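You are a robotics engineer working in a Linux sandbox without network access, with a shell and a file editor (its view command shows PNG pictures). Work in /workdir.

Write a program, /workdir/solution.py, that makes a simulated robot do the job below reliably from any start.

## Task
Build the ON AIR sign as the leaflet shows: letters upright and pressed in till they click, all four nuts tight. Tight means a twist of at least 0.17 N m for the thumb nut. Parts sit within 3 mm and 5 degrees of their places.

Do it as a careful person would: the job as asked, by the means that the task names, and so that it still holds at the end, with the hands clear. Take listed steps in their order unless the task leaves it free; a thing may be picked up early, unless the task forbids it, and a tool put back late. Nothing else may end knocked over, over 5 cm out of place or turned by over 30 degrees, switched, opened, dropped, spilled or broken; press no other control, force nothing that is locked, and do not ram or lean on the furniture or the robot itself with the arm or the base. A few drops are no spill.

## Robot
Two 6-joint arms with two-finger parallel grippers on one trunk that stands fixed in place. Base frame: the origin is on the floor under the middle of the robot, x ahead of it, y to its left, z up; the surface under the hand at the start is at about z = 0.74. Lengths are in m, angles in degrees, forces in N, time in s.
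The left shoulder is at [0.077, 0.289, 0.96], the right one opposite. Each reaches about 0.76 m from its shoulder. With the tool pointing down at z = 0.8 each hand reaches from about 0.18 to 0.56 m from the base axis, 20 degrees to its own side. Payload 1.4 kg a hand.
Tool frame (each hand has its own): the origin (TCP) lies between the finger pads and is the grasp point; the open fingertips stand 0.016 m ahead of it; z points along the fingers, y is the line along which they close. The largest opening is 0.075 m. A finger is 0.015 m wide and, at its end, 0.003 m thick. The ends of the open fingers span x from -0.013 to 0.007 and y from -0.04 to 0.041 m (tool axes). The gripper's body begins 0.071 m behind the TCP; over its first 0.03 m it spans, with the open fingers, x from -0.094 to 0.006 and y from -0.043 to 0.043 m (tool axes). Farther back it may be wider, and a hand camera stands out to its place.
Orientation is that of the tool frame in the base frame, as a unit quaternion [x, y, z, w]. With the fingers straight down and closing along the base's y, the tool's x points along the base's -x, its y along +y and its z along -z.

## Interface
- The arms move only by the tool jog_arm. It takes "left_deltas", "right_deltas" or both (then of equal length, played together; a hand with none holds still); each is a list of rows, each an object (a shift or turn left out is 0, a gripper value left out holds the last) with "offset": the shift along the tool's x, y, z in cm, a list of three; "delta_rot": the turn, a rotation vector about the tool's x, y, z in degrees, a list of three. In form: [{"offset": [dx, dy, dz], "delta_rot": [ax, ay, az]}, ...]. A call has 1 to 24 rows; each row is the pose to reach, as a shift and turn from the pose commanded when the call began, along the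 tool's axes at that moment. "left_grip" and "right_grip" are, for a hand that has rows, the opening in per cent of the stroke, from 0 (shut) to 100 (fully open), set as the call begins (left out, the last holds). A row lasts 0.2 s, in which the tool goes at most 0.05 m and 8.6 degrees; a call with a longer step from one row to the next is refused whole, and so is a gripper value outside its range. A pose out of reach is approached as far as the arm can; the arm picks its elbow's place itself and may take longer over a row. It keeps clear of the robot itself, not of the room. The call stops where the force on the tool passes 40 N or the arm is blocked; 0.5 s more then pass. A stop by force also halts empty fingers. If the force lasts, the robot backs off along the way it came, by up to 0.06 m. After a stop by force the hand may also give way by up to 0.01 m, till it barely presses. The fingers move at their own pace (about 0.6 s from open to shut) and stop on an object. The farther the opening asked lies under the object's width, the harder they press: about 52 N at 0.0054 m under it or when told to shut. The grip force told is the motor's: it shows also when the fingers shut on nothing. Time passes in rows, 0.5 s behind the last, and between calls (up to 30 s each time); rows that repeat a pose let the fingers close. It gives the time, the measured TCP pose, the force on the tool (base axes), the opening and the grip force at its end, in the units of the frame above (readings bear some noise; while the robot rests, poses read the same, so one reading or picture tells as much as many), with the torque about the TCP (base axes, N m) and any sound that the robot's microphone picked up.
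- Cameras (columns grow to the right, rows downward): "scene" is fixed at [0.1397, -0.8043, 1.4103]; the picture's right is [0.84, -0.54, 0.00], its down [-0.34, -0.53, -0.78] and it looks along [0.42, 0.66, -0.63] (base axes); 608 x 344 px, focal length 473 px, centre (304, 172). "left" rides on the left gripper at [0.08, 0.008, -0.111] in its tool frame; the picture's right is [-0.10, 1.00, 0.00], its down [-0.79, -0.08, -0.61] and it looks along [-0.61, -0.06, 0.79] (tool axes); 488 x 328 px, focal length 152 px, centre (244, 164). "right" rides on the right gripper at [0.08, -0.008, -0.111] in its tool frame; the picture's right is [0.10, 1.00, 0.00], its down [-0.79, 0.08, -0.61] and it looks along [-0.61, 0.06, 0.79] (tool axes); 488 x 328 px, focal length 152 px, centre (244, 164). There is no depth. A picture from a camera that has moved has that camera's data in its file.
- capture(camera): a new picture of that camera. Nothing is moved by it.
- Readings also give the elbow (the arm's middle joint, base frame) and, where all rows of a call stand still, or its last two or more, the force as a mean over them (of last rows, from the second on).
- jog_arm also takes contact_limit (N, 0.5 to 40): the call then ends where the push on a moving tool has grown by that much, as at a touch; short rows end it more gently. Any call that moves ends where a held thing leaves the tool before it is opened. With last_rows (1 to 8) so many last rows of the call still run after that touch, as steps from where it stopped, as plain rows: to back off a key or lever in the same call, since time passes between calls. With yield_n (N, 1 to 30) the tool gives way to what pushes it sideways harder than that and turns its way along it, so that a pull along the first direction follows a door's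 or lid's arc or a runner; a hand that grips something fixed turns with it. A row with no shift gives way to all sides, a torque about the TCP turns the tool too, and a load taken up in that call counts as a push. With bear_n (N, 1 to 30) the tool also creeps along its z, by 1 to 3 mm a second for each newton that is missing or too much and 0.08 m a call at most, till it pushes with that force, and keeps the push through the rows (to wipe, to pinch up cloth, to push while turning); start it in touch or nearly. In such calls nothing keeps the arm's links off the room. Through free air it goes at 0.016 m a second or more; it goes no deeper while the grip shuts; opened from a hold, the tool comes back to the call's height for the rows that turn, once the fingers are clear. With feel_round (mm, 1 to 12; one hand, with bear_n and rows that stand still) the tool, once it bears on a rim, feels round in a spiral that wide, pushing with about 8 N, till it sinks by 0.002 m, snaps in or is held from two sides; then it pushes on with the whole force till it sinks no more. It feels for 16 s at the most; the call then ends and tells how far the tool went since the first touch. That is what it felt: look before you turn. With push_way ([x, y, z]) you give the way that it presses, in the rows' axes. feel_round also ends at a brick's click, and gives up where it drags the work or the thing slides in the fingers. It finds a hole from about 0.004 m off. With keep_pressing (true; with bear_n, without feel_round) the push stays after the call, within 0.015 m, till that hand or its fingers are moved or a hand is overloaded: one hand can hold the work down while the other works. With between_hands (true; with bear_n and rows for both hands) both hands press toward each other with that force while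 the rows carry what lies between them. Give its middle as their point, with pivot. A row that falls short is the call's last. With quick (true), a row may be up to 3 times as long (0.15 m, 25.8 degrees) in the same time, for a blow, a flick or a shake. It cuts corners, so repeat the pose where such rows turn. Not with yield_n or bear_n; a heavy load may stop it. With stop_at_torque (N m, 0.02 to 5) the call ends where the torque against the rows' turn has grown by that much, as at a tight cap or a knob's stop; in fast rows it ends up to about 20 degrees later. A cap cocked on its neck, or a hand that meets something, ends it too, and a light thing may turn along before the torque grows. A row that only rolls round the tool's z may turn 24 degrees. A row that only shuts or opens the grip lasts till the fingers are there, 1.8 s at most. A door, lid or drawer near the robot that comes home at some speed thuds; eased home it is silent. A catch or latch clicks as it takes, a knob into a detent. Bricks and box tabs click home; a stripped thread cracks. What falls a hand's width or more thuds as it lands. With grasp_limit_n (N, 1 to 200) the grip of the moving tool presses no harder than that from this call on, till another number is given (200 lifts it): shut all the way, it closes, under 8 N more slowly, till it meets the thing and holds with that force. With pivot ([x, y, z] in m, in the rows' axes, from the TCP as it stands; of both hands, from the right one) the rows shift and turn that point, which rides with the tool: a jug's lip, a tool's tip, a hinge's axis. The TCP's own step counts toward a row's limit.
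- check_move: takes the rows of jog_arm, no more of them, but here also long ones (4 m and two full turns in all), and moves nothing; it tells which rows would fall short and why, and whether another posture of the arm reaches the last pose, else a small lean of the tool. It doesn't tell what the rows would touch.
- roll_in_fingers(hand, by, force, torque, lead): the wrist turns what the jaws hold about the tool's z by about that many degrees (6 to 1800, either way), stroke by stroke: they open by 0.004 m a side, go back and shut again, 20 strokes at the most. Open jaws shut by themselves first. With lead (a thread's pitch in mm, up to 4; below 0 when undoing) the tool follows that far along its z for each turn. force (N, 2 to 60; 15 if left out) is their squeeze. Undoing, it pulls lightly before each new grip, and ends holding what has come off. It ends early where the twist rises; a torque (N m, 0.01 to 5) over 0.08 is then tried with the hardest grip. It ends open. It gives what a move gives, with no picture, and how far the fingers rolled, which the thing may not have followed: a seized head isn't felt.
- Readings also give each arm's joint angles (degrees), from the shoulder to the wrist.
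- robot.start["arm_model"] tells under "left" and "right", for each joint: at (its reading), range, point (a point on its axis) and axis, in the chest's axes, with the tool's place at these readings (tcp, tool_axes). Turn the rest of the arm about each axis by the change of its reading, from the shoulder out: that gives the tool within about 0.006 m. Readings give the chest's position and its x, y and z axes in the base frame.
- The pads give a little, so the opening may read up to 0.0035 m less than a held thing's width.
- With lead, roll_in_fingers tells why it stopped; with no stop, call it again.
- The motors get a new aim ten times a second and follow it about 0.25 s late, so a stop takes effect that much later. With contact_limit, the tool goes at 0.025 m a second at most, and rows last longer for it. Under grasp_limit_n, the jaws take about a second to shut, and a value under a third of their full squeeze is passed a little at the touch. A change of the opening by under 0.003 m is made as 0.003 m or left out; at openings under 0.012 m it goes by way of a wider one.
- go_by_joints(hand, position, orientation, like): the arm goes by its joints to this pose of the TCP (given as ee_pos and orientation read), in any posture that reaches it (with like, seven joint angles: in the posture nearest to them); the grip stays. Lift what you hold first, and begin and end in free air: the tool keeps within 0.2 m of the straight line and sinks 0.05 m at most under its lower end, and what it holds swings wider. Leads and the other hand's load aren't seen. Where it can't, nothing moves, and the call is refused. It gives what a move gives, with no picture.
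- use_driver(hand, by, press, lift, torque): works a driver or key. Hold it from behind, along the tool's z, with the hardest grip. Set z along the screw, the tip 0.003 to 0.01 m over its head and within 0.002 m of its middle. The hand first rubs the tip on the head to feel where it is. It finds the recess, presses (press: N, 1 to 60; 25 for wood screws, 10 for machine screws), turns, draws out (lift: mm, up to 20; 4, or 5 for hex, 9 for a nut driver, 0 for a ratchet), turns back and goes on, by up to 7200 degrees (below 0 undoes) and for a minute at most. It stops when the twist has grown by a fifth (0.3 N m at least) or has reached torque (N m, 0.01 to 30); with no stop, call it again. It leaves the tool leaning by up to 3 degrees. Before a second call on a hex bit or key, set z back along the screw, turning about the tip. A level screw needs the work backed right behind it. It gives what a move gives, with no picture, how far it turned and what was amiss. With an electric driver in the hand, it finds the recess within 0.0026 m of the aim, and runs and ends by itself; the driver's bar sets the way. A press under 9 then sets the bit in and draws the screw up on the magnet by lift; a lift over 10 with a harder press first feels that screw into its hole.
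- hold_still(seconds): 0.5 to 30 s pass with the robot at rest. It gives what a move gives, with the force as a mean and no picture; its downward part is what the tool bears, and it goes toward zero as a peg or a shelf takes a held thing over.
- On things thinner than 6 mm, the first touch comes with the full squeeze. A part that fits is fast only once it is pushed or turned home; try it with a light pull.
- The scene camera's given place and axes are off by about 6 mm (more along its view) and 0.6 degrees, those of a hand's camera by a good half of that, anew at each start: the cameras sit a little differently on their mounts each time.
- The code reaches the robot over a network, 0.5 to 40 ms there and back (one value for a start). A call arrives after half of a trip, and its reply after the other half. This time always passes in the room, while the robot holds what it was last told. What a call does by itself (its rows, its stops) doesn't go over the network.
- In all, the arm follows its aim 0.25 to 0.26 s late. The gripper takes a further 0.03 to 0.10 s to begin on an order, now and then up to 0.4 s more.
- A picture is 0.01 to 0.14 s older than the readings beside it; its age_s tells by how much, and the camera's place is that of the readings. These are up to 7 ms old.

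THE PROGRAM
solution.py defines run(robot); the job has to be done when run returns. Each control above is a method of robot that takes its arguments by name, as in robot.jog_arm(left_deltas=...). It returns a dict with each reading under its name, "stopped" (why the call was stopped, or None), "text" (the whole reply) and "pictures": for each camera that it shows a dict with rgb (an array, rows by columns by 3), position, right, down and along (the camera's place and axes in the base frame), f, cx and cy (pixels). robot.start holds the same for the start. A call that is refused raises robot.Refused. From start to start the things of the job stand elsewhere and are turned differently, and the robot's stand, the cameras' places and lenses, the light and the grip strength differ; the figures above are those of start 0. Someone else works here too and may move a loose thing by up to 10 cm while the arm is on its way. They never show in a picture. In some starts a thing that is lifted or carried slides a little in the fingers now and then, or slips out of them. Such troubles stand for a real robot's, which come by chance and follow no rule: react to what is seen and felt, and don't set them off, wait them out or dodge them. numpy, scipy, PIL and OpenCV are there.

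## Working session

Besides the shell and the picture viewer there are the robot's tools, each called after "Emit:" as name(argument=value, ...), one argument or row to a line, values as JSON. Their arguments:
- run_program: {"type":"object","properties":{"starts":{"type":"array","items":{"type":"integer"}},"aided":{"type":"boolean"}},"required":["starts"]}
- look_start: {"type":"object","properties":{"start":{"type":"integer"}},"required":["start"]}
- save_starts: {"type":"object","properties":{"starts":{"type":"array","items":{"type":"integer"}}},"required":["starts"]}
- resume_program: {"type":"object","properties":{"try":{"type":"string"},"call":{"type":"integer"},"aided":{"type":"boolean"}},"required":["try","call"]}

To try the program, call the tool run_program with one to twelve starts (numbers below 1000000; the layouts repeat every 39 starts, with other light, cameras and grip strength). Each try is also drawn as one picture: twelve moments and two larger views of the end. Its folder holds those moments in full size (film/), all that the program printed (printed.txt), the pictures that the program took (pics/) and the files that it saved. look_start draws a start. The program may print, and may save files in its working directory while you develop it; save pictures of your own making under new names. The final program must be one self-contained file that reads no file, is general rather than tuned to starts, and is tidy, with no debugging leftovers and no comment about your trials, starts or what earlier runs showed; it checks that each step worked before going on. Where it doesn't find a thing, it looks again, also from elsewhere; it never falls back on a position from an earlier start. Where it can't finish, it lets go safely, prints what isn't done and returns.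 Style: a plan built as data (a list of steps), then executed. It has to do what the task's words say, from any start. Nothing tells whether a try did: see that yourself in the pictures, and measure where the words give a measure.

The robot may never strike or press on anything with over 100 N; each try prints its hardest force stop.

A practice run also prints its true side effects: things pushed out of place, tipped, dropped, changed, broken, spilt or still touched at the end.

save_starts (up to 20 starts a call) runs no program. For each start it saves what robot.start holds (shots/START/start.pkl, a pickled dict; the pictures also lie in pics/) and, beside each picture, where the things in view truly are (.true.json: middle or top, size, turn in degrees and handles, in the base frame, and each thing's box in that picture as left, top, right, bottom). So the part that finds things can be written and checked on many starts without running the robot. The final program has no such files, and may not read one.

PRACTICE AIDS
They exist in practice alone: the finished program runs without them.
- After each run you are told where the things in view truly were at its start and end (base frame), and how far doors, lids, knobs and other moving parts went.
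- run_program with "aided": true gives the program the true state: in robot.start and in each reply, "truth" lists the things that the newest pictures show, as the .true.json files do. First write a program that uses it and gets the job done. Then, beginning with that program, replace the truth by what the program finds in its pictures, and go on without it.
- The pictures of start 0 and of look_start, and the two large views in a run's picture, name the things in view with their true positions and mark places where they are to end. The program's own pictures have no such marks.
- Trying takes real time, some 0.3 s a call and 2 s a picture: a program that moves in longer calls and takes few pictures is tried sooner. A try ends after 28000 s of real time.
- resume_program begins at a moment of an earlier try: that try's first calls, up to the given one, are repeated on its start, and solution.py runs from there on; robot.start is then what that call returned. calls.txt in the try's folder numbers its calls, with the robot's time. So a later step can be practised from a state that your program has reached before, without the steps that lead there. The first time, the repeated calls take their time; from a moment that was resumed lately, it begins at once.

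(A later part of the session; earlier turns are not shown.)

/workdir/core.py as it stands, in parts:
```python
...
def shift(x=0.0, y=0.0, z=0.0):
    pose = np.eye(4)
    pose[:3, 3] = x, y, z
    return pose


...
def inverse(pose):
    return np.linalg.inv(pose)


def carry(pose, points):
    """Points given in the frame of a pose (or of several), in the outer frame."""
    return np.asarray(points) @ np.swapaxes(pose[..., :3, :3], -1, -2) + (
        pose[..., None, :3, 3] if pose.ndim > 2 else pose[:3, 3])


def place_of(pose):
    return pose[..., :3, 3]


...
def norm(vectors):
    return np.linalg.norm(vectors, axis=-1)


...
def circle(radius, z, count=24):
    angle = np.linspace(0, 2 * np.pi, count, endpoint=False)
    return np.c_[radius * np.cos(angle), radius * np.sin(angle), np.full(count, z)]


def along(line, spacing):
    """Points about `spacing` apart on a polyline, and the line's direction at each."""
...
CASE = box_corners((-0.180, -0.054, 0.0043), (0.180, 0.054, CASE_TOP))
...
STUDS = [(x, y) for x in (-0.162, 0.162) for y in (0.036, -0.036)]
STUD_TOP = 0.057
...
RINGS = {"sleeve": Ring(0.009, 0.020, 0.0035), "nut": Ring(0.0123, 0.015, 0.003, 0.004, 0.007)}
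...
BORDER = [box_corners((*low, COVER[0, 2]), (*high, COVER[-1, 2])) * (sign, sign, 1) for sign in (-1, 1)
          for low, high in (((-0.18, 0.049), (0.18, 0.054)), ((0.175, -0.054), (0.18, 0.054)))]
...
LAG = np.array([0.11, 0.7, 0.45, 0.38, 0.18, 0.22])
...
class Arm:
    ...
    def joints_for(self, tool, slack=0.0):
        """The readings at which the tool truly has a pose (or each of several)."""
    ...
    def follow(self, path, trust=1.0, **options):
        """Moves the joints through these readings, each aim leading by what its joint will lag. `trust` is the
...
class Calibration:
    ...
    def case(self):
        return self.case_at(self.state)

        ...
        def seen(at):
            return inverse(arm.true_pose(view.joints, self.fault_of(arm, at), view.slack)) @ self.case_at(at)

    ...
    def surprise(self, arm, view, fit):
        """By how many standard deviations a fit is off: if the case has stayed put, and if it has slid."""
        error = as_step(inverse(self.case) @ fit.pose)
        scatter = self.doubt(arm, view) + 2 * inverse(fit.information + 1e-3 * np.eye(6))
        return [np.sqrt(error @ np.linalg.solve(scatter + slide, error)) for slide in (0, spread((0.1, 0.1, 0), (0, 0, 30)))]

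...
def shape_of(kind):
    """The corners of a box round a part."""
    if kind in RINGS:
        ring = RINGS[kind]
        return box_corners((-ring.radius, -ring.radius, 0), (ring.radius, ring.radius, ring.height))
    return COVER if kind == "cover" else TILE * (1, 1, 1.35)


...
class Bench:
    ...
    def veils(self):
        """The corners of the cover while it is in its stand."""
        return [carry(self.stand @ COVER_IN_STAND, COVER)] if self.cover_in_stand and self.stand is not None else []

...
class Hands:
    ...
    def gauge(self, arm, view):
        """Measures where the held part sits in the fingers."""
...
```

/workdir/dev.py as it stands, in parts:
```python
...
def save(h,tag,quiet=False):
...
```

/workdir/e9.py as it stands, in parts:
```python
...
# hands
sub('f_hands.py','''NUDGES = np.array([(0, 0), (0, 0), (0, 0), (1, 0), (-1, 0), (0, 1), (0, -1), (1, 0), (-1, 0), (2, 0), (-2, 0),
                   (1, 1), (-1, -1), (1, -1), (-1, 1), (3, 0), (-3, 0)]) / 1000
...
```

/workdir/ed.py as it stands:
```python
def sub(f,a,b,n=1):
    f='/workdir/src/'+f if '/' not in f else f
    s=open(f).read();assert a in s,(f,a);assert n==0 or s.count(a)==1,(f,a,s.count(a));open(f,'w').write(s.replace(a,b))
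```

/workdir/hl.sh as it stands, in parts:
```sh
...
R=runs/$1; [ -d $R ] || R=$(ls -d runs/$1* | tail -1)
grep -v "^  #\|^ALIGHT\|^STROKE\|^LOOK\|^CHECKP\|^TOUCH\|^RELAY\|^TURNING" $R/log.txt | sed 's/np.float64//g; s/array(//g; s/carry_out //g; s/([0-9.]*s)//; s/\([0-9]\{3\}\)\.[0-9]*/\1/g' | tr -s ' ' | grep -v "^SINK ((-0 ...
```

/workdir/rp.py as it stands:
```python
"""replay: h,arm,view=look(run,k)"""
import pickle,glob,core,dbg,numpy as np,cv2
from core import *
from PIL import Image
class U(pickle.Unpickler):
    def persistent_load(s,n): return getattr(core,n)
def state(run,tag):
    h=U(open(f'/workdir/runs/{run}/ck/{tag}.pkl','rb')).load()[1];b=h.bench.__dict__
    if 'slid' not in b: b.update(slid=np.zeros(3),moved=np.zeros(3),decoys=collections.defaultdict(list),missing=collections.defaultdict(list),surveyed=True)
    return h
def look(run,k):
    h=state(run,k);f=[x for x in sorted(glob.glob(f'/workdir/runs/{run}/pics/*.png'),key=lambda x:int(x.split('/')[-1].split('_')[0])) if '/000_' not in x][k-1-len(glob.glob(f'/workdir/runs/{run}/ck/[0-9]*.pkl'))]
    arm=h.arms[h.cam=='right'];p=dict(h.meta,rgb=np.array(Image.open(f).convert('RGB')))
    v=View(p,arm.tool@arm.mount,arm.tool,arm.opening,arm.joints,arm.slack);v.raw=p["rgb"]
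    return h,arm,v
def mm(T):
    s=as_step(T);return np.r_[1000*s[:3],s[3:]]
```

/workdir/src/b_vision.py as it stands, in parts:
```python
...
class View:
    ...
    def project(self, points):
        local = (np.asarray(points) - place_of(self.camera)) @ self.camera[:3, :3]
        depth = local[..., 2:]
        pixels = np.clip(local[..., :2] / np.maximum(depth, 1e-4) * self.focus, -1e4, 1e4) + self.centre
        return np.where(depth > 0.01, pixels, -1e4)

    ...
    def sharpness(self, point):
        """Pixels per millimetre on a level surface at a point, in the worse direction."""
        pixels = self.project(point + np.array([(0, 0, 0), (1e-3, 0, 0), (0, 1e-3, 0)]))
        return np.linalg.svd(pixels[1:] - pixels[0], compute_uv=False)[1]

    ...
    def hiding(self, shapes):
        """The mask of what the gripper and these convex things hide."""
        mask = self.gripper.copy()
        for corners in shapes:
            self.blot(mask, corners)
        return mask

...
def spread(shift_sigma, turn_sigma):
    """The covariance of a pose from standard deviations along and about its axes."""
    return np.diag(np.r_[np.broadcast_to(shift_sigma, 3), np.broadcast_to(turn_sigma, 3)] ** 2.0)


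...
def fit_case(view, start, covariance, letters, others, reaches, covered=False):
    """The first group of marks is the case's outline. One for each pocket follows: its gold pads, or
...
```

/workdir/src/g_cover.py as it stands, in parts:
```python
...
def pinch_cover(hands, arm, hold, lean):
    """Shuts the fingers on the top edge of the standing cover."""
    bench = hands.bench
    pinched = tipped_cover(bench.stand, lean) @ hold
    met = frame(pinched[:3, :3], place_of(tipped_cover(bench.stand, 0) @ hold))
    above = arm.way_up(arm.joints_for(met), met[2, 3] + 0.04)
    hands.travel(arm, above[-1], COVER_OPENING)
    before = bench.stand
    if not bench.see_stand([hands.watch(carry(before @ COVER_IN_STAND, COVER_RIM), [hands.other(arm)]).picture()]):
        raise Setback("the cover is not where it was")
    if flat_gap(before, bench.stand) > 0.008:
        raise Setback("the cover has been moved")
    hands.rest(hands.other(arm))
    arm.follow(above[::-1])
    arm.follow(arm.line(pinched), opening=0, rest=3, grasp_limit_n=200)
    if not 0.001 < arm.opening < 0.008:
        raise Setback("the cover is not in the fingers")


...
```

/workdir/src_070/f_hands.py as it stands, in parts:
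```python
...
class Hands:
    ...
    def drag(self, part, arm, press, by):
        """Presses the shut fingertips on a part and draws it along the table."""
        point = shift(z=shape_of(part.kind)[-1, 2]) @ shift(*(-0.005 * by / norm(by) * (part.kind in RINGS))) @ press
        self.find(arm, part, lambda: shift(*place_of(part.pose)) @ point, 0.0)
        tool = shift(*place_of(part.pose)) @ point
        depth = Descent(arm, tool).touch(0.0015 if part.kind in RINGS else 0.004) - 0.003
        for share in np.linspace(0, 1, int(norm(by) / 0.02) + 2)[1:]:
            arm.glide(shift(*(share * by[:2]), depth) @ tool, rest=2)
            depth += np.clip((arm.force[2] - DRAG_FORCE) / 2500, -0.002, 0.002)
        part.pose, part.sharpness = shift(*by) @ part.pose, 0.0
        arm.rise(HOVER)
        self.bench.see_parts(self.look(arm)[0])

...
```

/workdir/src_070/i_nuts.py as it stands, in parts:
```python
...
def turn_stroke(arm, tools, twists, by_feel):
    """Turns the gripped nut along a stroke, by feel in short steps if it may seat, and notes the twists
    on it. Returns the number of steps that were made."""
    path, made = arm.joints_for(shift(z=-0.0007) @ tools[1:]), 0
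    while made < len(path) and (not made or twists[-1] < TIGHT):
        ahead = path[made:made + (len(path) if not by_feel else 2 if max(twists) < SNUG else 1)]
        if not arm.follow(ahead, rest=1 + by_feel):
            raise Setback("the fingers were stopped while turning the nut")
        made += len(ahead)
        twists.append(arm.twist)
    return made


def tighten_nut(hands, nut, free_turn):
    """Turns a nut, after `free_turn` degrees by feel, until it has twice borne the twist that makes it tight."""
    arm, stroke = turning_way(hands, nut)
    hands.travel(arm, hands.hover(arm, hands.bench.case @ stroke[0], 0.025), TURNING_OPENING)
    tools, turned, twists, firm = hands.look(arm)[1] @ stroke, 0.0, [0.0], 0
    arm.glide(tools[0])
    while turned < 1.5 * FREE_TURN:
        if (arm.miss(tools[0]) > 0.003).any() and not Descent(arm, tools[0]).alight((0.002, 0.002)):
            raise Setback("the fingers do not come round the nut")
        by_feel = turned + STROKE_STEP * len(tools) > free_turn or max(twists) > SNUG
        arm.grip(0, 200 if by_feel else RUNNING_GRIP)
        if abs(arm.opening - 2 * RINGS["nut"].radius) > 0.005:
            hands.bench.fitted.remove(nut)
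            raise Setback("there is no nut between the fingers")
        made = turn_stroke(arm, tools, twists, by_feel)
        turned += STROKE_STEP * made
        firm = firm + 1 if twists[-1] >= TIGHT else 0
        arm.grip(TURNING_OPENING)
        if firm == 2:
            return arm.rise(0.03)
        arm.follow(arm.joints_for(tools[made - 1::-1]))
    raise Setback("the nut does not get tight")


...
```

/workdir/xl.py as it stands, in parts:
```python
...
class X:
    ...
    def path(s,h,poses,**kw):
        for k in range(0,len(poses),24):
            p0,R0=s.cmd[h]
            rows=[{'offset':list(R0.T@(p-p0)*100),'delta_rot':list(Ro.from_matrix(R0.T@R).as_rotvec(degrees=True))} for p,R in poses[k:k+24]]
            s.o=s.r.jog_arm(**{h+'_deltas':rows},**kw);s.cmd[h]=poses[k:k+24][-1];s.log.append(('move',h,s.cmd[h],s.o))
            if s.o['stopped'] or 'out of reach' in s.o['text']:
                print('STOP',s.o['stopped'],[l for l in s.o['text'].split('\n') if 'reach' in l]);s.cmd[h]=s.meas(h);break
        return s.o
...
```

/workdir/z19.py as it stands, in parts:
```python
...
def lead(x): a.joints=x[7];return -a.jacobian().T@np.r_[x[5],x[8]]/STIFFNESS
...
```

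```bash
cd /workdir && for s in 83 87 86; do echo "== $s"; grep -B17 -m1 "SETBACK the fingers do not come round" runs/070_start$s/log.txt | sed 's/np.float64//g; s/array(//g; s/grasp_limit_n/gl/' | tr -s ' ' | cut -c1-150; done
```

```text
== 83
 #587 1036.2 jog_ l n=1 {'gl': 200, 'left_grip': 0.0} [382.8 76.1 805.8] F [-0.17, 0.18, 1.68] w 0.0231 T -0.05 
 #588 1037.9 jog_ l n=6 [381.3 75.4 806. ] F [-1.35, 0.14, -0.74] w 0.0228 T 0.01 
 #589 1039.5 jog_ l n=5 [380.9 75.9 806. ] F [-2.39, 0.98, 0.54] w 0.0223 T 0.04 
 #590 1041.2 jog_ l n=6 [380.2 76.3 806.2] F [-2.03, 0.84, 0.5] w 0.0223 T 0.02 
 #591 1042.8 jog_ l n=5 [380.1 76.8 806.2] F [-0.96, 0.49, 1.79] w 0.0223 T 0.04 
 #592 1044.3 jog_ l n=5 [379.8 77.2 806.2] F [-1.06, 1.22, 1.39] w 0.0223 T 0.04 
 #593 1045.8 jog_ l n=5 [379.9 77.7 806.5] F [1.02, -0.78, -0.77] w 0.0222 T 0.06 
 #594 1047.4 jog_ l n=5 [380.5 78.2 806.7] F [2.62, -1.18, 0.49] w 0.0222 T 0.07 
 #595 1048.9 jog_ l n=5 [380.7 78.5 806.6] F [2.89, -0.62, 0.84] w 0.0222 T 0.2 
 #596 1050.4 jog_ l n=5 [380.6 78.5 806.7] F [2.53, 0.71, 0.13] w 0.0222 T 0.25 
 #597 1052.0 jog_ l n=5 [380.7 78.6 806.6] F [3.36, 0.57, 0.04] w 0.0223 T 0.38 
STROKE 21 18 [0.01, 0.04, 0.02, 0.04, 0.04, 0.06, 0.07, 0.2, 0.25, 0.38] miss [2.26 0.48]
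 #598 1052.9 jog_ l n=1 {'gl': 200, 'left_grip': 48.800000000000004} [374.3 74.1 804.5] F [1.68, -0.26, -0.29] w 0.0363 T 0.01 
 #599 1057.6 jog_ l n=21 [403.9 70. 807.5] F [6.0, -0.2, -0.4] w 0.0362 T -0.07 
 #600 1058.8 jog_ l n=3 [358.4 78.2 818.3] F [1.6, -0.2, -1.0] w 0.0363 T 0.0 
 #601 1062.3 jog_ l n=15 [339. 80.6 818.2] F [0.27, 1.21, 9.23] w 0.036 T 0.01 
ALIGHT (False, [43.79, 12.21])) (9.5s)
SETBACK the fingers do not come round the nut < run carry_out carry_out fit_nut tighten_nut
== 87
 #755 1375.1 jog_ l n=1 {'gl': 200, 'left_grip': 0.0} [389. 43.7 807.4] F [0.33, -0.23, 1.64] w 0.0225 T -0.01 
 #756 1376.7 jog_ l n=5 [387.4 42.8 807.3] F [-2.33, 1.44, -0.22] w 0.0225 T 0.01 
 #757 1378.4 jog_ l n=6 [387.8 44.1 806.8] F [-3.09, 1.32, -0.73] w 0.0225 T 0.03 
 #758 1380.0 jog_ l n=5 [388.2 44.9 806.6] F [-2.06, 0.27, 0.14] w 0.0225 T 0.02 
 #759 1381.5 jog_ l n=5 [387.7 44.4 806.1] F [-2.36, 1.11, 0.11] w 0.0225 T 0.02 
 #760 1383.0 jog_ l n=5 [387.5 44.7 805.8] F [-3.77, 2.27, -1.71] w 0.0225 T 0.04 
 #761 1384.6 jog_ l n=5 [387.5 44.5 805.7] F [1.4, -0.83, -0.14] w 0.0225 T 0.0 
 #762 1386.1 jog_ l n=5 [388.2 44.7 805. ] F [1.2, -0.59, 0.11] w 0.0222 T 0.0 
 #763 1387.8 jog_ l n=6 [388.5 44.8 804.8] F [1.62, -1.02, -0.67] w 0.0222 T 0.07 
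 #764 1389.4 jog_ l n=5 [388.5 44.7 804.4] F [-1.03, 1.48, -1.46] w 0.0222 T 0.08 
 #765 1391.1 jog_ l n=6 [388.8 44.5 804.2] F [2.07, -0.07, -0.63] w 0.0222 T 0.2 
STROKE 21 20 [0.01, 0.03, 0.02, 0.02, 0.04, 0.0, 0.0, 0.07, 0.08, 0.2] miss [1.56 0.82]
 #766 1392.0 jog_ l n=1 {'gl': 200, 'left_grip': 48.800000000000004} [392.8 37.1 804.1] F [1.22, -0.66, -0.58] w 0.0363 T 0.0 
 #767 1397.2 jog_ l n=23 [416. 32.6 812.9] F [3.3, -0.4, -0.8] w 0.0363 T -0.07 
 #768 1398.4 jog_ l n=3 [373.1 42.6 824.1] F [-1.7, 0.8, 0.3] w 0.0363 T -0.01 
 #769 1401.0 jog_ l n=10 [362.6 44.1 819.7] F [-0.63, 1.34, 6.91] w 0.036 T 0.06 
ALIGHT (False, [28.73, 10.85])) (6.5s)
SETBACK the fingers do not come round the nut < run carry_out carry_out fit_nut tighten_nut
== 86
 #950 1686.7 jog_ l n=1 {'gl': 200, 'left_grip': 0.0} [360.8 68.2 809.6] F [1.39, -1.22, -0.06] w 0.0227 T -0.05 
 #951 1688.2 jog_ l n=5 [359.6 68.1 807.9] F [-1.23, 0.29, 0.17] w 0.0224 T 0.0 
 #952 1690.0 jog_ l n=6 [359.5 68.4 807. ] F [-2.5, 0.99, 0.42] w 0.0222 T 0.01 
 #953 1691.5 jog_ l n=5 [359.2 68.2 806.5] F [-3.1, 1.3, -0.07] w 0.0222 T 0.04 
 #954 1693.0 jog_ l n=5 [359.6 68.3 806.1] F [-2.1, 0.7, -0.48] w 0.0222 T 0.03 
 #955 1694.6 jog_ l n=5 [359.3 67.6 805.9] F [-3.2, 2.06, 0.07] w 0.0222 T 0.0 
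 #956 1696.1 jog_ l n=5 [360.7 67.4 806.8] F [0.73, -1.01, -0.9] w 0.0222 T 0.05 
 #957 1697.7 jog_ l n=5 [360.9 66.9 807. ] F [-0.01, 1.12, -2.3] w 0.0222 T 0.03 
 #958 1699.4 jog_ l n=6 [360.8 66.3 807.5] F [0.58, 0.14, -1.27] w 0.0222 T 0.06 
 #959 1701.2 jog_ l n=6 [360.9 65.8 808.2] F [1.11, -0.08, -1.82] w 0.0222 T 0.05 
 #960 1702.7 jog_ l n=5 [360.9 64.8 809. ] F [2.42, 0.1, -1.05] w 0.0222 T 0.04 
STROKE 21 20 [0.0, 0.01, 0.04, 0.03, 0.0, 0.05, 0.03, 0.06, 0.05, 0.04] miss [3.09 0.71]
 #961 1703.7 jog_ l n=1 {'gl': 200, 'left_grip': 48.800000000000004} [362.4 55.6 812.5] F [1.23, -0.58, -0.67] w 0.0362 T 0.0 
 #962 1708.8 jog_ l n=23 [389.6 56.1 820.8] F [4.0, 0.4, -0.3] w 0.0362 T -0.09 
 #963 1710.2 jog_ l n=4 [342.7 70. 824.6] F [-0.3, 0.9, 0.0] w 0.0362 T -0.02 
 #964 1713.3 jog_ l n=13 [323.6 72.5 819.3] F [0.02, 1.29, 10.91] w 0.0358 T 0.01 
ALIGHT (False, [39.2 , 12.28])) (7.8s)
SETBACK the fingers do not come round the nut < run carry_out carry_out fit_nut tighten_nut
```

```bash
cd /workdir && cat > e3.py <<'EOF'
from ed import sub
sub('i_nuts.py','arm.follow(ahead, rest=1 + by_feel)','arm.follow(ahead, trust=0.0, rest=1 + by_feel)')
sub('i_nuts.py','''        arm.follow(arm.joints_for(tools[made - 1::-1]))
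''','''        arm.lead = arm.lead.clip(-LAG, LAG)
        arm.follow(arm.joints_for(tools[made - 1::-1]))
''')
sub('f_hands.py','0.005 * by / norm(by) * (part.kind in RINGS)','0.003 * by / norm(by) * (part.kind in RINGS)')
EOF
python3 e3.py; f(){ sed 's/np.float64//g; s/array(//g; s/grasp_limit_n/gl/' | tr -s ' ' | cut -c1-${1:-150}; }; grep -B3 "SETBACK the arm was stopped on its way" runs/070_start84/log.txt | f 330; echo; grep -B75 -m1 "SETBACK the nut does not go onto" runs/070_start80/log.txt | grep "^TOUCH\|^LOOK" | f | tail -12;  echo; grep -B400 -m1 "SETBACK the O does not go onto" runs/070_start86/log.txt | grep "^TOUCH\|^LOOK\|^PICK" | f | awk 'NR<12 || NR%5==0'
```

```text
TAKE ('left', 'I', 5, [470.52, 269.44, 740.17]), 'lean 0') (6.0s)
PICK ('left', 'I', 5, 0.052, [ 2.61, -0.47, 4.1 , -0.64, -0.68, 0.47])) (16.9s)
 #233 382.8 jog_ l n=17 [466.4 266.1 849.2] F [-2.2, 0.4, -0.8] w 0.0274 T 0.0 stopped in row 6 (left hand): the held thing left the tool; the commanded pose is now the measured one
SETBACK the arm was stopped on its way < fit_letter g lower travel go
--
TAKE ('right', 'nut', 0, [ 544.09, -312.92, 741.75]), 'lean 0') (3.7s)
PICK ('right', 'nut', 0, 0.0246, [ 0.84, -0.04, -0.48, 0. , -0. , 0. ])) (9.5s)
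 #750 1302.9 jog_ r n=10 [ 544.7 -313. 827.5] F [-1.9, 0.2, -0.4] w 0.0 T 0.0 stopped in row 5 (right hand): the held thing left the tool; the commanded pose is now the measured one
SETBACK the arm was stopped on its way < fit_nut g lower travel go

LOOK held nut [ 1.2 0.26 16.99] in case [-163.09 -35.49 72.42] lean 0.9 (1.0s)
TOUCH right nut h 5.0 toolxy [-1.44 -0.24] yaw 0.2 rock 1.5 elbow 59 (7.3s)
LOOK held nut [ 1.18 0.27 16.99] in case [-162.91 -37.69 72.93] lean 0.9 (1.0s)
TOUCH right nut h 4.8 toolxy [0.34 0.36] yaw -0.1 rock 1.5 elbow 60 (7.3s)
LOOK held nut [ 1.18 0.3 16.99] in case [-160.03 -37.59 73.28] lean 0.8 (1.1s)
TOUCH right nut h 4.8 toolxy [-0.29 0.39] yaw 0.1 rock 1.5 elbow 60 (8.1s)
LOOK held nut [ 1.19 0.27 16.98] in case [-160.8 -37.95 70.9 ] lean 1.1 (1.1s)
TOUCH right nut h 4.8 toolxy [-1.93 1.48] yaw 0.2 rock 1.5 elbow 60 (7.5s)
LOOK held nut [ 1.21 0.28 16.98] in case [-160.18 -35.96 72.68] lean 0.8 (1.1s)
TOUCH right nut h 4.9 toolxy [-1.1 0.56] yaw -0.0 rock 1.5 elbow 60 (6.7s)
LOOK held nut [ 1.23 0.27 16.97] in case [-158.65 -34.99 70.79] lean 1.2 (1.0s)
TOUCH right nut h 5.0 toolxy [-0.31 -0.93] yaw 0.2 rock 1.5 elbow 58 (6.9s)

LOOK case [-1.03 0.49 0.85 0. ] (0.9s)
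LOOK case [-0.91 -1.24 -0.95 -0.01] (1.0s)
TOUCH left None h -0.9 toolxy [-1.13 1.32] yaw -0.2 rock -1.8 elbow 49 (4.7s)
LOOK held O [ 2.19 -0.41 23.95] in case [-369.58 155.16 0.13] lean 0.3 (1.0s)
PICK ('left', 'O', 0, 0.052, [-2.19, -0.41, 0.55, 0.42, 0.46, -0.4 ])) (42.3s)
LOOK held O [ 1.97 -0.33 24.27] in case [-112.16 3.58 41.39] lean 0.7 (1.0s)
TOUCH left O h -1.3 toolxy [0.64 1.13] yaw -0.1 rock 0.2 elbow 77 (9.0s)
LOOK held O [ 1.98 -0.28 24.13] in case [-118.23 -0.53 32.7 ] lean 0.4 (0.6s)
TOUCH left O h -0.1 toolxy [ 0.95 -0.83] yaw 0.0 rock 0.2 elbow 79 (8.4s)
LOOK held O [ 1.92 -0.3 24.23] in case [-117.2 -0.5 29.36] lean 0.7 (0.6s)
TOUCH left O h -0.2 toolxy [-0.2 1.44] yaw -0.2 rock 0.2 elbow 78 (5.8s)
TOUCH left O h 0.3 toolxy [-0.54 1.06] yaw -0.1 rock 0.2 elbow 79 (8.6s)
LOOK held O [ 1.78 -0.41 24.27] in case [-119.42 -1.97 29.85] lean 0.7 (0.6s)
TOUCH left O h 0.1 toolxy [-1.41 1.46] yaw 0.1 rock 0.2 elbow 78 (8.8s)
LOOK held O [ 1.77 -0.41 24.26] in case [-117.24 -2.81 30.57] lean 0.8 (0.6s)
TOUCH left O h -0.1 toolxy [0.86 0.39] yaw -0.1 rock 0.2 elbow 79 (5.8s)
LOOK held O [ 1.8 -0.4 24.19] in case [-120.2 -2.12 34.07] lean 0.7 (0.5s)
TOUCH left O h 0.4 toolxy [-1.22 0.94] yaw 0.0 rock 0.2 elbow 79 (10.6s)
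LOOK held O [ 1.75 -0.42 24.16] in case [-121.79 -3.72 29.66] lean 1.0 (0.6s)
TOUCH left O h -0.0 toolxy [0.24 0.65] yaw -0.2 rock 0.2 elbow 78 (5.5s)
```

```bash
cd /workdir && g(){ grep -B$3 -m1 "$2" runs/070_start$1/log.txt | grep "capture\|^LOOK\|^TOUCH\|SETB" | sed 's/np.float64//g; s/array(//g' | tr -s ' ' | awk '/capture/{c=$NF;next} {print c,$0}' | cut -c1-130; }; g 80 "SETBACK the nut does not go onto" 330 | head -14; echo; g 86 "SETBACK the O does not go onto" 400 | head -8; grep -A12 -m1 "SETBACK the O does not go onto" runs/070_start86/log.txt | grep "LOOK" | cut -c1-100;  grep -c "^LOOK held" runs/070*/log.txt | tr '\n' ' ' | sed 's/runs.070_start//g; s/.log.txt//g'; grep -c "^LOOK case.*held" runs/070*/log.txt | tr '\n' ' '| sed 's/runs.070_start//g; s/.log.txt//g'
```

```text
 SETBACK the fingers do not come round the nut < run carry_out carry_out fit_nut tighten_nut
105 LOOK case [ 0.37 0.03 -0.64 -0.25] (0.6s)
106 LOOK (0.5s)
107 LOOK (0.5s)
108 LOOK case [-0.5 1. 0.22 -0.03] (0.8s)
109 LOOK case [ 0.32 0.6 -0.42 -0.08] (0.5s)
110 LOOK case [-0.17 -0.42 -0.13 -0.06] (0.6s)
111 LOOK case [-1.42 -0.31 -0.41 0.05] (0.6s)
112 LOOK (0.6s)
113 LOOK (0.5s)
114 LOOK case [-1.16 -2. 0.1 0.06] (0.6s)
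115 LOOK case [-0.79 0.63 0.26 0.03] (0.7s)
116 LOOK case [-1.41 0.04 0.17 0.07] (0.6s)
117 LOOK case [-0.42 0.65 -0.15 -0.14] (0.6s)

19 LOOK case [-1.03 0.49 0.85 0. ] (0.9s)
20 LOOK case [-0.91 -1.24 -0.95 -0.01] (1.0s)
20 TOUCH left None h -0.9 toolxy [-1.13 1.32] yaw -0.2 rock -1.8 elbow 49 (4.7s)
21 LOOK held O [ 2.19 -0.41 23.95] in case [-369.58 155.16 0.13] lean 0.3 (1.0s)
22 LOOK held O [ 1.97 -0.33 24.27] in case [-112.16 3.58 41.39] lean 0.7 (1.0s)
22 TOUCH left O h -1.3 toolxy [0.64 1.13] yaw -0.1 rock 0.2 elbow 77 (9.0s)
23 LOOK held O [ 1.98 -0.28 24.13] in case [-118.23 -0.53 32.7 ] lean 0.4 (0.6s)
23 TOUCH left O h -0.1 toolxy [ 0.95 -0.83] yaw 0.0 rock 0.2 elbow 79 (8.4s)
LOOK held O [ 1.67 -0.32 24.16] in case [-173.08 -103.08   23.85] lean 0.6 (0.5s)
78:20 79:8 80:33 81:14 82:10 83:7 84:11 85:8 86:37 87:11 88:9 89:13 78:42 79:26 80:54 81:41 82:45 83:44 84:43 85:41 86:41 87:41 88:56 89:35 
```

```bash
cd /workdir && grep -B330 -m1 "SETBACK the nut does not go onto" runs/070_start80/log.txt | grep "capture\|^LOOK\|^TOUCH\|SETB" | sed 's/np.float64//g; s/array(//g' | tr -s ' ' | awk '/capture/{c=$NF;next} {print c,$0}' | cut -c1-130 | sed -n '15,26p'; cat > t5.py <<'EOF'
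import sys
from rp import *
np.set_printoptions(precision=1,suppress=True,linewidth=200)
ims=[]
for a in sys.argv[1:]:
    run,k=a.split(':');h,arm,v=look(run,int(k));b=h.bench
    im=cv2.resize(v.raw,None,fx=2,fy=2,interpolation=cv2.INTER_CUBIC)
    for pts,col in ((along(CASE[[1,3,7,5,1]],0.01)[0],(255,0,0)),(np.array([(x,y,STUD_TOP) for x,y in STUDS]),(0,255,0))):
        for q in v.project(carry(b.case,pts))*2+.5: cv2.circle(im,tuple(np.int32(q)),2,col,-1)
    ims.append(im[:420,150:826])
Image.fromarray(np.vstack([np.hstack(ims[i:i+2]) for i in range(0,len(ims),2)])).save('v/a.png')
EOF
python3 t5.py 070_start86:22 070_start86:35 070_start80:121 070_start80:130
```

```text
118 LOOK case [-1.28 -2.42 -0.53 0.79] (0.6s)
118 TOUCH right None h 0.4 toolxy [ 0.07 -0.13] yaw -0.1 rock 0.5 elbow 131 (3.2s)
119 LOOK case [-0.7 -0.32 -1.11 0.33] held nut [ 0.39 -0.02 21.34] in case [290.91 -52.53 1.06] lean 0.4 (0.6s)
120 LOOK held nut [ 0.59 -0.11 21.33] in case [-164.62 -41.31 73.72] lean 0.1 (1.0s)
120 TOUCH right nut h -4.4 toolxy [ 0.7 -0.18] yaw -0.2 rock 1.5 elbow 60 (12.9s)
121 LOOK held nut [ 1.17 0.25 16.99] in case [-162.17 -42.07 61.53] lean 2.2 (1.2s)
121 TOUCH right nut h 5.3 toolxy [-0.43 0.01] yaw 0.1 rock 1.5 elbow 58 (9.2s)
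122 LOOK held nut [ 1.17 0.29 16.99] in case [-161.7 -35.97 70.06] lean 0.9 (0.9s)
122 TOUCH right nut h 5.2 toolxy [ 0.12 -0.31] yaw 0.0 rock 1.5 elbow 59 (7.8s)
123 LOOK held nut [ 1.17 0.27 16.99] in case [-160.95 -36.3 70.29] lean 1.0 (1.0s)
123 TOUCH right nut h 5.1 toolxy [-0.61 0.02] yaw -0.1 rock 1.5 elbow 59 (7.8s)
124 LOOK held nut [ 1.19 0.24 16.99] in case [-161.99 -35.8 70.88] lean 1.1 (1.2s)
```

View /workdir/v/a.png

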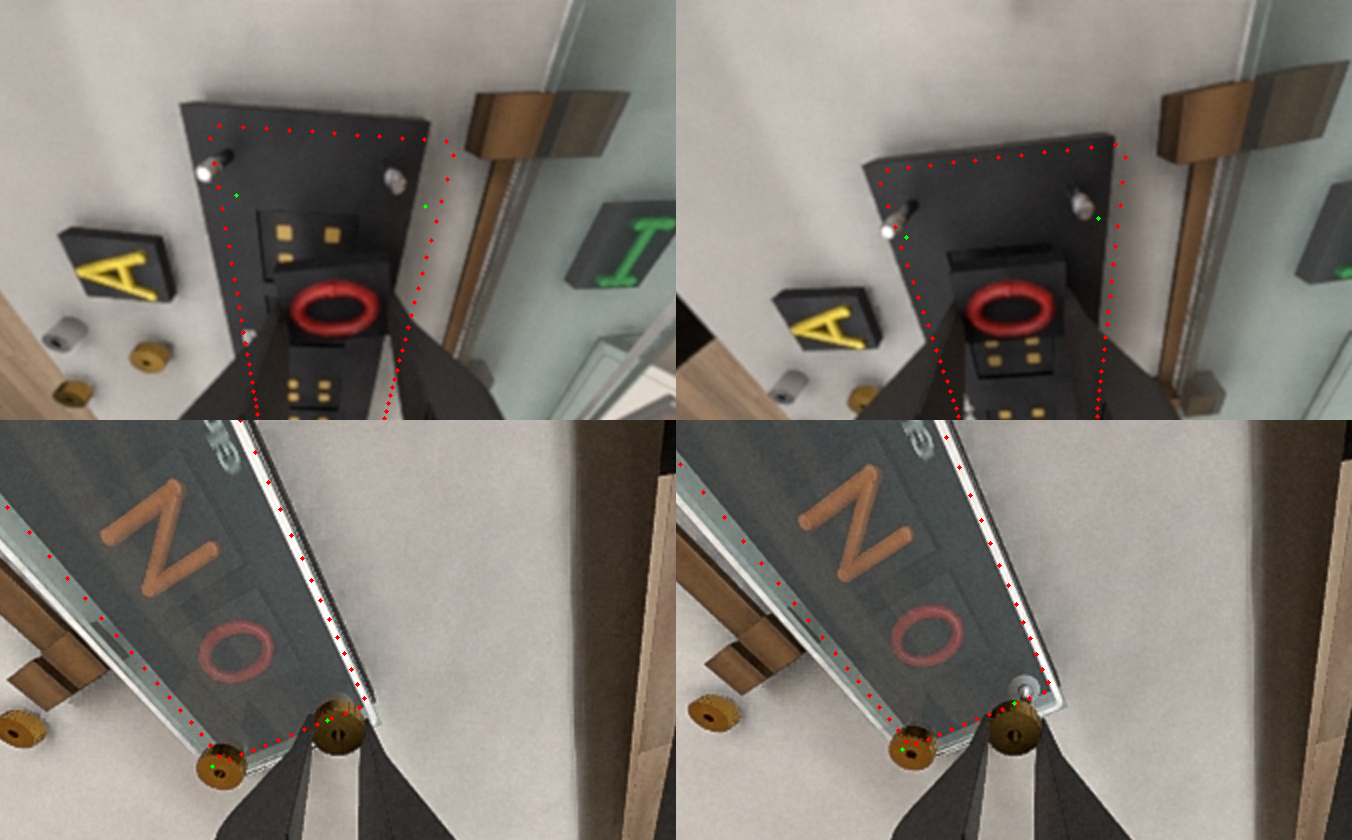

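```bash
cd /workdir && sed -n '/^def fit_case/,/^def find_tiles/p' src/b_vision.py | head -75; sed -n 276,320p src/c_arm.py; cat > t6.py <<'EOF'
import sys,os,re
from rp import *
np.set_printoptions(precision=1,suppress=True,linewidth=200)
bad=[];tot=0
for run in sorted(os.listdir('runs')):
    if run[:3] in('070','069') and os.path.exists(f'runs/{run}/log.txt'):
        k=None;b=[]
        for l in open(f'runs/{run}/log.txt'):
            m=re.search(r'capture (\d+)',l)
            if m: k=int(m[1])
            m=re.search(r'^LOOK (case)?.*held (\w+).*in case \[([^\]]*)\]',l)
            if m:
                x,y,z=map(float,m[3].split())
                if abs(x)<172 and abs(y)<48 and z>20:
                    tot+=1
                    if not m[1]: b.append((k,m[2]))
        if b: print(run,len(b),b[:6]);bad+=[(run,k) for k,_ in b]
print(tot,len(bad));pickle.dump(bad,open('/tmp/bad.pkl','wb'))
EOF
python3 t6.py
```

```text
def fit_case(view, start, covariance, letters, others, reaches, covered=False):
    """The first group of marks is the case's outline. One for each pocket follows: its gold pads, or
    its tile if it is among `letters`. `others` are the corners of things that may hide them."""
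    darkness, gold, hidden = -view.grey, view.rgb[..., 0].copy(), view.hiding(others)
    crossing = np.repeat(np.eye(3)[:2], len(PADS), axis=0)
    tubes = {letter: letter_marks(view, letter, hidden, (POCKETS[letter], 0, POCKET_FLOOR), 0.06 if covered else 0.15)
             for letter in letters}

    def marks_at(pose, reach):
        tiles = [carry(pose @ shift(POCKETS[letter], 0, POCKET_FLOOR), TILE) for letter in letters]
        behind = view.hiding(others + tiles)
        marks = [outline(view, pose, CASE, darkness, behind, 0.008, contrast=0.2, noise=0.7)]
        for letter, x in POCKETS.items() if reach <= 4 else ():
            pads = Marks(np.tile(PADS + (x, 0, 0), (2, 1)), crossing, gold, behind, PAD_WIDTH, noise=0.15)
            marks.append(tubes.get(letter, pads))
        return marks

    return fit_pose(view, marks_at, start, covariance, reaches)


class Plan:
    """A view redrawn from above, at a height or at those that a function gives; rows run along x and columns along y."""

    def __init__(self, view, z, cell, low=(0.12, -0.72), high=(0.88, 0.72)):
        self.view, self.cell, self.low = view, cell, np.array(low)
        x, y = np.meshgrid(*(np.arange(a, b, cell, np.float32) for a, b in zip(low, high)), indexing="ij")
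        self.points = np.dstack([x, y, z(np.dstack([x, y])) if callable(z) else np.full_like(x, z)])
        self.pixels = view.project(self.points).astype(np.float32)
        self.seen = view.sees(self.pixels, view.gripper)

    def draw(self, image):
        return cv2.remap(image, self.pixels, None, cv2.INTER_LINEAR, borderMode=cv2.BORDER_REPLICATE)

    def pose(self, index, yaw=0.0):
        """The pose on the table under a cell."""
        return shift(*(self.low + self.cell * np.array(index)), TABLE) @ turn(Z, yaw)


def stencil(reach, cell, yaw=0.0):
    """The cells of a square round a thing's middle, as x and y in the thing's turned frame."""
    steps = np.arange(-round(reach / cell), round(reach / cell) + 1) * cell
    x, y = np.meshgrid(steps, steps, indexing="ij")
    c, s = np.cos(np.radians(yaw)), np.sin(np.radians(yaw))
    return c * x + s * y, c * y - s * x


def mean_under(image, mask):
    """The mean of an image under a mask, for every place of the mask."""
    return cv2.filter2D(image, -1, (mask / mask.sum()).astype(np.float32), borderType=cv2.BORDER_CONSTANT)


def find_case(view, doubt, letters=""):
    """Searches a picture for the case, a dark oblong with bright table round it. `doubt` is how far
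    the camera's pose may be off, as a share of its worst."""
    plan = Plan(view, TABLE + CASE_TOP / 2, 0.006)
    dark = (np.clip((0.55 - plan.draw(view.grey)) / 0.15, -1, 1) * plan.seen).astype(np.float32)
    guesses = []
    for yaw, scale in itertools.product(range(0, 180, 5), (1 - 0.12 * doubt, 1, 1 + 0.12 * doubt)):
        x, y = stencil(0.24, plan.cell, yaw)
        outside = np.maximum(np.abs(x) - CASE[-1, 0] * scale, np.abs(y) - CASE[-1, 1] * scale)
        score = mean_under(dark, outside < 0) - mean_under(dark, (outside > 0.006) & (outside < 0.03))
        index = np.unravel_index(score.argmax(), score.shape)
        guesses.append((score.max(), plan.pose(index, yaw)))
    pose = max(guesses, key=lambda guess: guess[0])[1]
    covariance = spread((0.02, 0.02, 0.001 + 0.03 * doubt), (0.3 + 4 * doubt, 0.3 + 4 * doubt, 5))
    fits = [fit_case(view, pose @ turn(Z, flip), covariance, letters, [], (12, 8, 5, 3, 2, 1.5)) for flip in (0, 180)]
    worse, better = sorted(fits, key=lambda fit: fit.agreed[1:].sum())
    return better if better.agreed[1:].sum() >= max(14, worse.agreed[1:].sum() + 6) and better.share() > 0.6 else None


def hue_of(rgb):
    red, green, blue = np.moveaxis(np.asarray(rgb), -1, 0)
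    return np.degrees(np.arctan2(np.sqrt(3) * (green - blue), 2 * red - green - blue))



    def fault_of(self, arm, state):
        return state[:-3].reshape(len(self.arms), -1)[self.arms.index(arm)]

    def loosen_case(self, distance, degrees, pose=None):
        """Allows for the case having been moved, to about a pose if one is given."""
        self.covariance[-3:, -3:] += np.diag([distance, distance, degrees]) ** 2
        if pose is not None:
            self.state[-3:] = *place_of(pose)[:2], yaw_of(pose)

    def predict(self, arm, view, state):
        """The case in the tool's frame, its slopes by the state, and its scatter from the arm's jitter."""
        def seen(at):
            return inverse(arm.true_pose(view.joints, self.fault_of(arm, at), view.slack)) @ self.case_at(at)

        case = seen(state)
        slopes = as_step(inverse(case) @ np.array([seen(state + probe) for probe in np.diag(self.probes)])).T / self.probes
        lever = as_step(inverse(case) @ np.array([small_motion(step) for step in 1e-4 * np.eye(6)]) @ case).T / 1e-4
        return case, slopes, lever @ self.JITTER @ lever.T

    def doubt(self, arm, view):
        """The covariance of the case's pose in a view."""
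        _, slopes, jitter = self.predict(arm, view, self.state)
        return slopes @ self.covariance @ slopes.T + jitter

    def surprise(self, arm, view, fit):
        """By how many standard deviations a fit is off: if the case has stayed put, and if it has slid."""
        error = as_step(inverse(self.case) @ fit.pose)
        scatter = self.doubt(arm, view) + 2 * inverse(fit.information + 1e-3 * np.eye(6))
        return [np.sqrt(error @ np.linalg.solve(scatter + slide, error)) for slide in (0, spread((0.1, 0.1, 0), (0, 0, 30)))]

    def update(self, arm, view, fit):
        """Learns from the case as fitted in a view, and brings the view's pose up to date."""
        measured, state = inverse(view.tool) @ fit.pose, self.state
        for _ in range(3):
            case, slopes, jitter = self.predict(arm, view, state)
            scatter = slopes @ self.covariance @ slopes.T + jitter + 2 * inverse(fit.information + 1e-3 * np.eye(6))
            gain = self.covariance @ slopes.T @ inverse(scatter)
            state = self.state + gain @ (as_step(inverse(case) @ measured) + slopes @ (state - self.state))
        self.state, self.covariance = state, self.covariance - gain @ scatter @ gain.T
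        for each in self.arms:
            each.fault = self.fault_of(each, state)
        return arm.aim_view(view).tool @ measured
069_start40 5 [(21, 'O'), (22, 'O'), (54, 'R'), (55, 'R'), (87, 'sleeve')]
069_start64 4 [(79, 'sleeve'), (80, 'sleeve'), (107, 'nut'), (108, 'nut')]
069_start67 25 [(47, 'O'), (48, 'O'), (49, 'O'), (50, 'O'), (51, 'O'), (52, 'O')]
069_start69 4 [(74, 'I'), (75, 'I'), (111, 'sleeve'), (116, 'sleeve')]
069_start70 2 [(42, 'I'), (47, 'I')]
069_start75 2 [(84, 'sleeve'), (85, 'sleeve')]
069_start76 1 [(187, 'sleeve')]
070_start78 10 [(29, 'N'), (30, 'N'), (31, 'N'), (32, 'N'), (33, 'N'), (81, 'sleeve')]
070_start79 2 [(21, 'O'), (22, 'O')]
070_start80 26 [(40, 'I'), (120, 'nut'), (121, 'nut'), (122, 'nut'), (123, 'nut'), (124, 'nut')]
070_start81 4 [(84, 'nut'), (85, 'nut'), (86, 'nut'), (87, 'nut')]
070_start83 1 [(57, 'I')]
070_start84 1 [(146, 'nut')]
070_start86 26 [(22, 'O'), (23, 'O'), (24, 'O'), (25, 'O'), (26, 'O'), (27, 'O')]
070_start87 3 [(39, 'I'), (62, 'R'), (63, 'R')]
070_start89 2 [(57, 'I'), (58, 'I')]
779 118
```

```bash
cd /workdir && cat > t7.py <<'EOF'
import sys,os,re
from rp import *
np.set_printoptions(precision=1,suppress=True,linewidth=200)
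bad=pickle.load(open('/tmp/bad.pkl','rb'))
last=None
for run,k in bad:
    if last and last[0]==run and 0<k-last[1]<8: continue
    last=(run,k)
    h,arm,view=look(run,k);self=h.bench
    h.gauge(arm,view);hiding=h.hiding(arm,view)
    cover=self.case@self.cover if self.cover is not None else None;covered=cover is not None
    others = list(hiding) + [carry(self.case @ part.pose, shape_of(part.kind)) for part in self.fitted if part.kind in RINGS]
    others += [carry(cover, strip) for strip in BORDER if covered] + self.veils()
    doubt = self.calibration.doubt(arm, view) * 4 + spread((0.002, 0.002, 3e-4), (0.05, 0.05, 0.5))
    fit = fit_case(view, self.calibration.case, doubt, self.letters, others, (5,3,2,1.5), covered)
    s=f'{run[4:]} {k} {arm.load.kind} seen {fit.seen[0]}+{fit.seen[1:].sum()} agr {fit.agreed[0]}+{fit.agreed[1:].sum()} sharp {view.sharpness(place_of(fit.pose)):.2f} sur {np.array(self.calibration.surprise(arm,view,fit))} {mm(inverse(self.case)@fit.pose)[[0,1,2,5]]}'
    fits=[fit_case(view,self.case@shift(x,y),doubt+spread((0.006,0.006,0),(0,0,2)),self.letters,others,(12,8,5,3,2,1.5),covered) for x,y in itertools.product((0,-0.012,0.012),repeat=2)]
    fit=max(fits,key=lambda f:f.agreed.sum())
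    print(s,f'| seen {fit.seen[0]}+{fit.seen[1:].sum()} agr {fit.agreed[0]}+{fit.agreed[1:].sum()} {np.array(self.calibration.surprise(arm,view,fit))}',mm(inverse(self.case)@fit.pose)[[0,1,2,5]])
EOF
python3 t7.py 2>&1 | tail -40
```

```text
start40 21 O seen 32+8 agr 1+3 sharp 1.32 sur [3.2 0.6] [ 1.9  2.2 -1.   0. ] | seen 34+8 agr 22+0 [11.5  0.1] [ 2.7 -8.4 -0.1  0.1]
start40 54 R seen 29+17 agr 9+17 sharp 1.29 sur [1.5 0.3] [0.2 0.6 0.3 0. ] | seen 29+17 agr 11+17 [1.5 0.4] [ 0.2  0.9  0.4 -0.2]
start40 87 sleeve seen 23+0 agr 21+0 sharp 0.43 sur [1. 0.] [-0.5  0.2  0.   0.1] | seen 23+0 agr 21+0 [1. 0.] [-0.5  0.2 -0.   0.1]
start64 79 sleeve seen 51+2 agr 20+2 sharp 0.33 sur [2.6 0. ] [ 1.5 -0.8 -0.1  0.1] | seen 52+1 agr 21+1 [2.9 0. ] [ 1.4 -2.4 -0.2  0.3]
start64 107 nut seen 52+24 agr 12+24 sharp 0.35 sur [2.2 1.3] [-0.7  0.7  0.8 -0.1] | seen 49+25 agr 13+25 [2.3 1.5] [-0.6  0.9  0.8 -0.1]
start67 47 O seen 42+6 agr 24+3 sharp 0.39 sur [6.3 0.4] [ 7.9 -2.5  0.9  0. ] | seen 46+9 agr 45+9 [5.3 1.8] [-6.6 -2.3 -0.9  0.1]
start67 55 O seen 40+5 agr 39+5 sharp 0.41 sur [6.2 3.7] [-7.1 -3.4  1.9 -0.1] | seen 40+5 agr 39+5 [6.2 3.6] [-7.1 -3.4  2.  -0.1]
start67 63 O seen 38+6 agr 19+0 sharp 0.39 sur [2.8 2.1] [-1.4 -2.6  1.2  0.1] | seen 40+6 agr 39+6 [6.7 2.7] [-8.4 -2.9  1.4  0. ]
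start67 94 R seen 43+17 agr 18+17 sharp 1.30 sur [1.6 0.2] [ 0.6 -0.1  0.1 -0. ] | seen 43+17 agr 28+8 [8.4 1.2] [-0.1  4.6  1.3 -1.8]
start69 74 I seen 32+10 agr 28+5 sharp 1.12 sur [5.6 0.3] [-1.8 -2.1  0.3  0.8] | seen 33+10 agr 29+5 [6.8 0.4] [-1.9 -2.2  0.2  1. ]
start69 111 sleeve seen 83+67 agr 13+6 sharp 0.61 sur [8.5 0.2] [-3.6 -1.7  0.8  0. ] | seen 85+61 agr 84+60 [31.1 13.5] [-4.2 11.2  6.5 -0. ]
start70 42 I seen 29+10 agr 19+5 sharp 1.19 sur [2.4 0.4] [ 1.2 -0.8  0.   0.5] | seen 30+10 agr 26+5 [4.8 0.3] [ 1.2 -1.  -0.1  1.5]
start75 84 sleeve seen 37+43 agr 24+12 sharp 1.34 sur [10.1  0.4] [ 0.3 -5.  -0.3  0.2] | seen 37+43 agr 24+12 [10.8  0.5] [ 0.3 -5.8 -0.5 -0.1]
start76 187 sleeve seen 40+22 agr 18+19 sharp 1.42 sur [2.1 0.2] [ 0.8 -0.   0.3 -0. ] | seen 40+22 agr 19+19 [2.1 0.2] [ 0.8 -0.2  0.3  0. ]
start78 29 N seen 38+8 agr 8+8 sharp 1.22 sur [3.6 1. ] [ 2.   0.6  0.2 -0. ] | seen 41+9 agr 28+0 [15.1  0.1] [ 2.5 -9.6 -0.2 -0.3]
start78 81 sleeve seen 79+16 agr 39+8 sharp 0.39 sur [8.7 1.3] [1.6 5.8 1.  1.2] | seen 78+17 agr 58+5 [15.2  1. ] [2.  8.8 0.6 0.2]
start78 93 sleeve seen 40+20 agr 19+18 sharp 1.36 sur [2.4 0.1] [ 0.7 -1.1  0.1  0.1] | seen 40+20 agr 21+18 [2.5 0.1] [ 0.7 -1.3  0.2  0.2]
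start79 21 O seen 34+8 agr 4+8 sharp 1.27 sur [4.4 0.3] [ 2.1 -1.3  0.4  0.2] | seen 34+8 agr 23+0 [11.5  0.3] [ 2.7 -8.1  0.4  0.2]
start80 40 I seen 34+13 agr 14+13 sharp 1.17 sur [4.  0.3] [-0.4  1.4 -0.1  0.2] | seen 32+13 agr 12+11 [5.8 0.3] [-1.2 -0.6  0.4  2.2]
start80 120 nut seen 22+50 agr 15+15 sharp 1.05 sur [10.6  0.1] [-1.   5.7 -0.1  0.1] | seen 24+50 agr 19+50 [11.   0.5] [-0.9 -2.7 -0.3  0.9]
start80 128 nut seen 24+50 agr 18+17 sharp 1.09 sur [7.6 0.1] [-0.2  4.4  0.   0.3] | seen 24+50 agr 7+41 [8.3 0.2] [-0.  -2.9 -0.1  0.7]
start80 136 nut seen 23+50 agr 19+18 sharp 1.11 sur [6.2 0.1] [-1.2  3.6 -0.1  0.6] | seen 24+50 agr 19+50 [13.   0.8] [-1.  -2.9 -0.5  1.1]
start80 144 nut seen 24+50 agr 19+17 sharp 1.08 sur [8.8 0.1] [-0.6  4.9 -0.   0.4] | seen 25+50 agr 19+17 [9.6 0.1] [-0.6  5.4  0.   0.7]
start81 84 nut seen 0+11 agr 0+11 sharp 0.43 sur [1.4 0. ] [ 0.9  0.1 -0.   0. ] | seen 0+13 agr 0+13 [1.6 0.1] [ 0.6  5.1 -0.1  1.9]
start83 57 I seen 31+11 agr 12+11 sharp 1.19 sur [5.4 0.8] [-1.2  1.9 -0.5  0.2] | seen 32+12 agr 13+8 [7.7 0.1] [-1.9 -0.5  0.1  2.6]
start84 146 nut seen 5+87 agr 0+4 sharp 0.54 sur [2.5 0. ] [-1.3 -2.2  0.2  0.3] | seen 91+81 agr 53+18 [37.3  2.8] [-17.   19.5  -1.6   0.3]
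start86 22 O seen 44+6 agr 1+0 sharp 0.40 sur [2. 0.] [-0.4 -2.1  0.2  0.2] | seen 53+8 agr 50+8 [20.  10.6] [ -6.9 -12.4  -6.5  -0. ]
start86 30 O seen 40+4 agr 38+4 sharp 0.40 sur [6.3 0.2] [-2.6 -5.8  0.3  0.1] | seen 40+5 agr 38+5 [6.4 0.1] [-2.6 -5.8  0.   0.1]
start86 38 O seen 40+4 agr 39+4 sharp 0.40 sur [7.6 0.6] [-1.4 -6.8  0.6 -0.1] | seen 40+4 agr 39+4 [7.6 0.5] [-1.4 -6.9  0.4 -0.1]
start86 46 O seen 40+5 agr 39+5 sharp 0.40 sur [7.8 0.6] [-1.7 -6.8  0.5 -0.1] | seen 40+5 agr 39+5 [7.9 0.6] [-1.7 -6.8  0.4 -0.1]
start86 96 sleeve seen 38+12 agr 33+12 sharp 0.35 sur [5.9 0.6] [-2.6  1.  -0.7  0.2] | seen 38+12 agr 33+12 [6.  0.6] [-2.7  1.2 -0.7  0.3]
start87 39 I seen 40+18 agr 40+18 sharp 0.53 sur [6.1 0.3] [ 2.2  0.4 -0.1 -0.2] | seen 40+18 agr 40+18 [6.1 0.3] [ 2.2  0.4 -0.1 -0.2]
start87 62 R seen 41+17 agr 17+17 sharp 1.31 sur [2.  0.2] [ 0.6  0.4  0.  -0.3] | seen 41+17 agr 20+17 [1.9 0.2] [ 0.7  0.2  0.  -0.2]
start89 57 I seen 31+11 agr 12+11 sharp 1.25 sur [2.2 0.3] [-0.7  0.6 -0.2  0. ] | seen 30+10 agr 20+0 [29.2  0.2] [-1.4 14.8 -0.   0.7]
```

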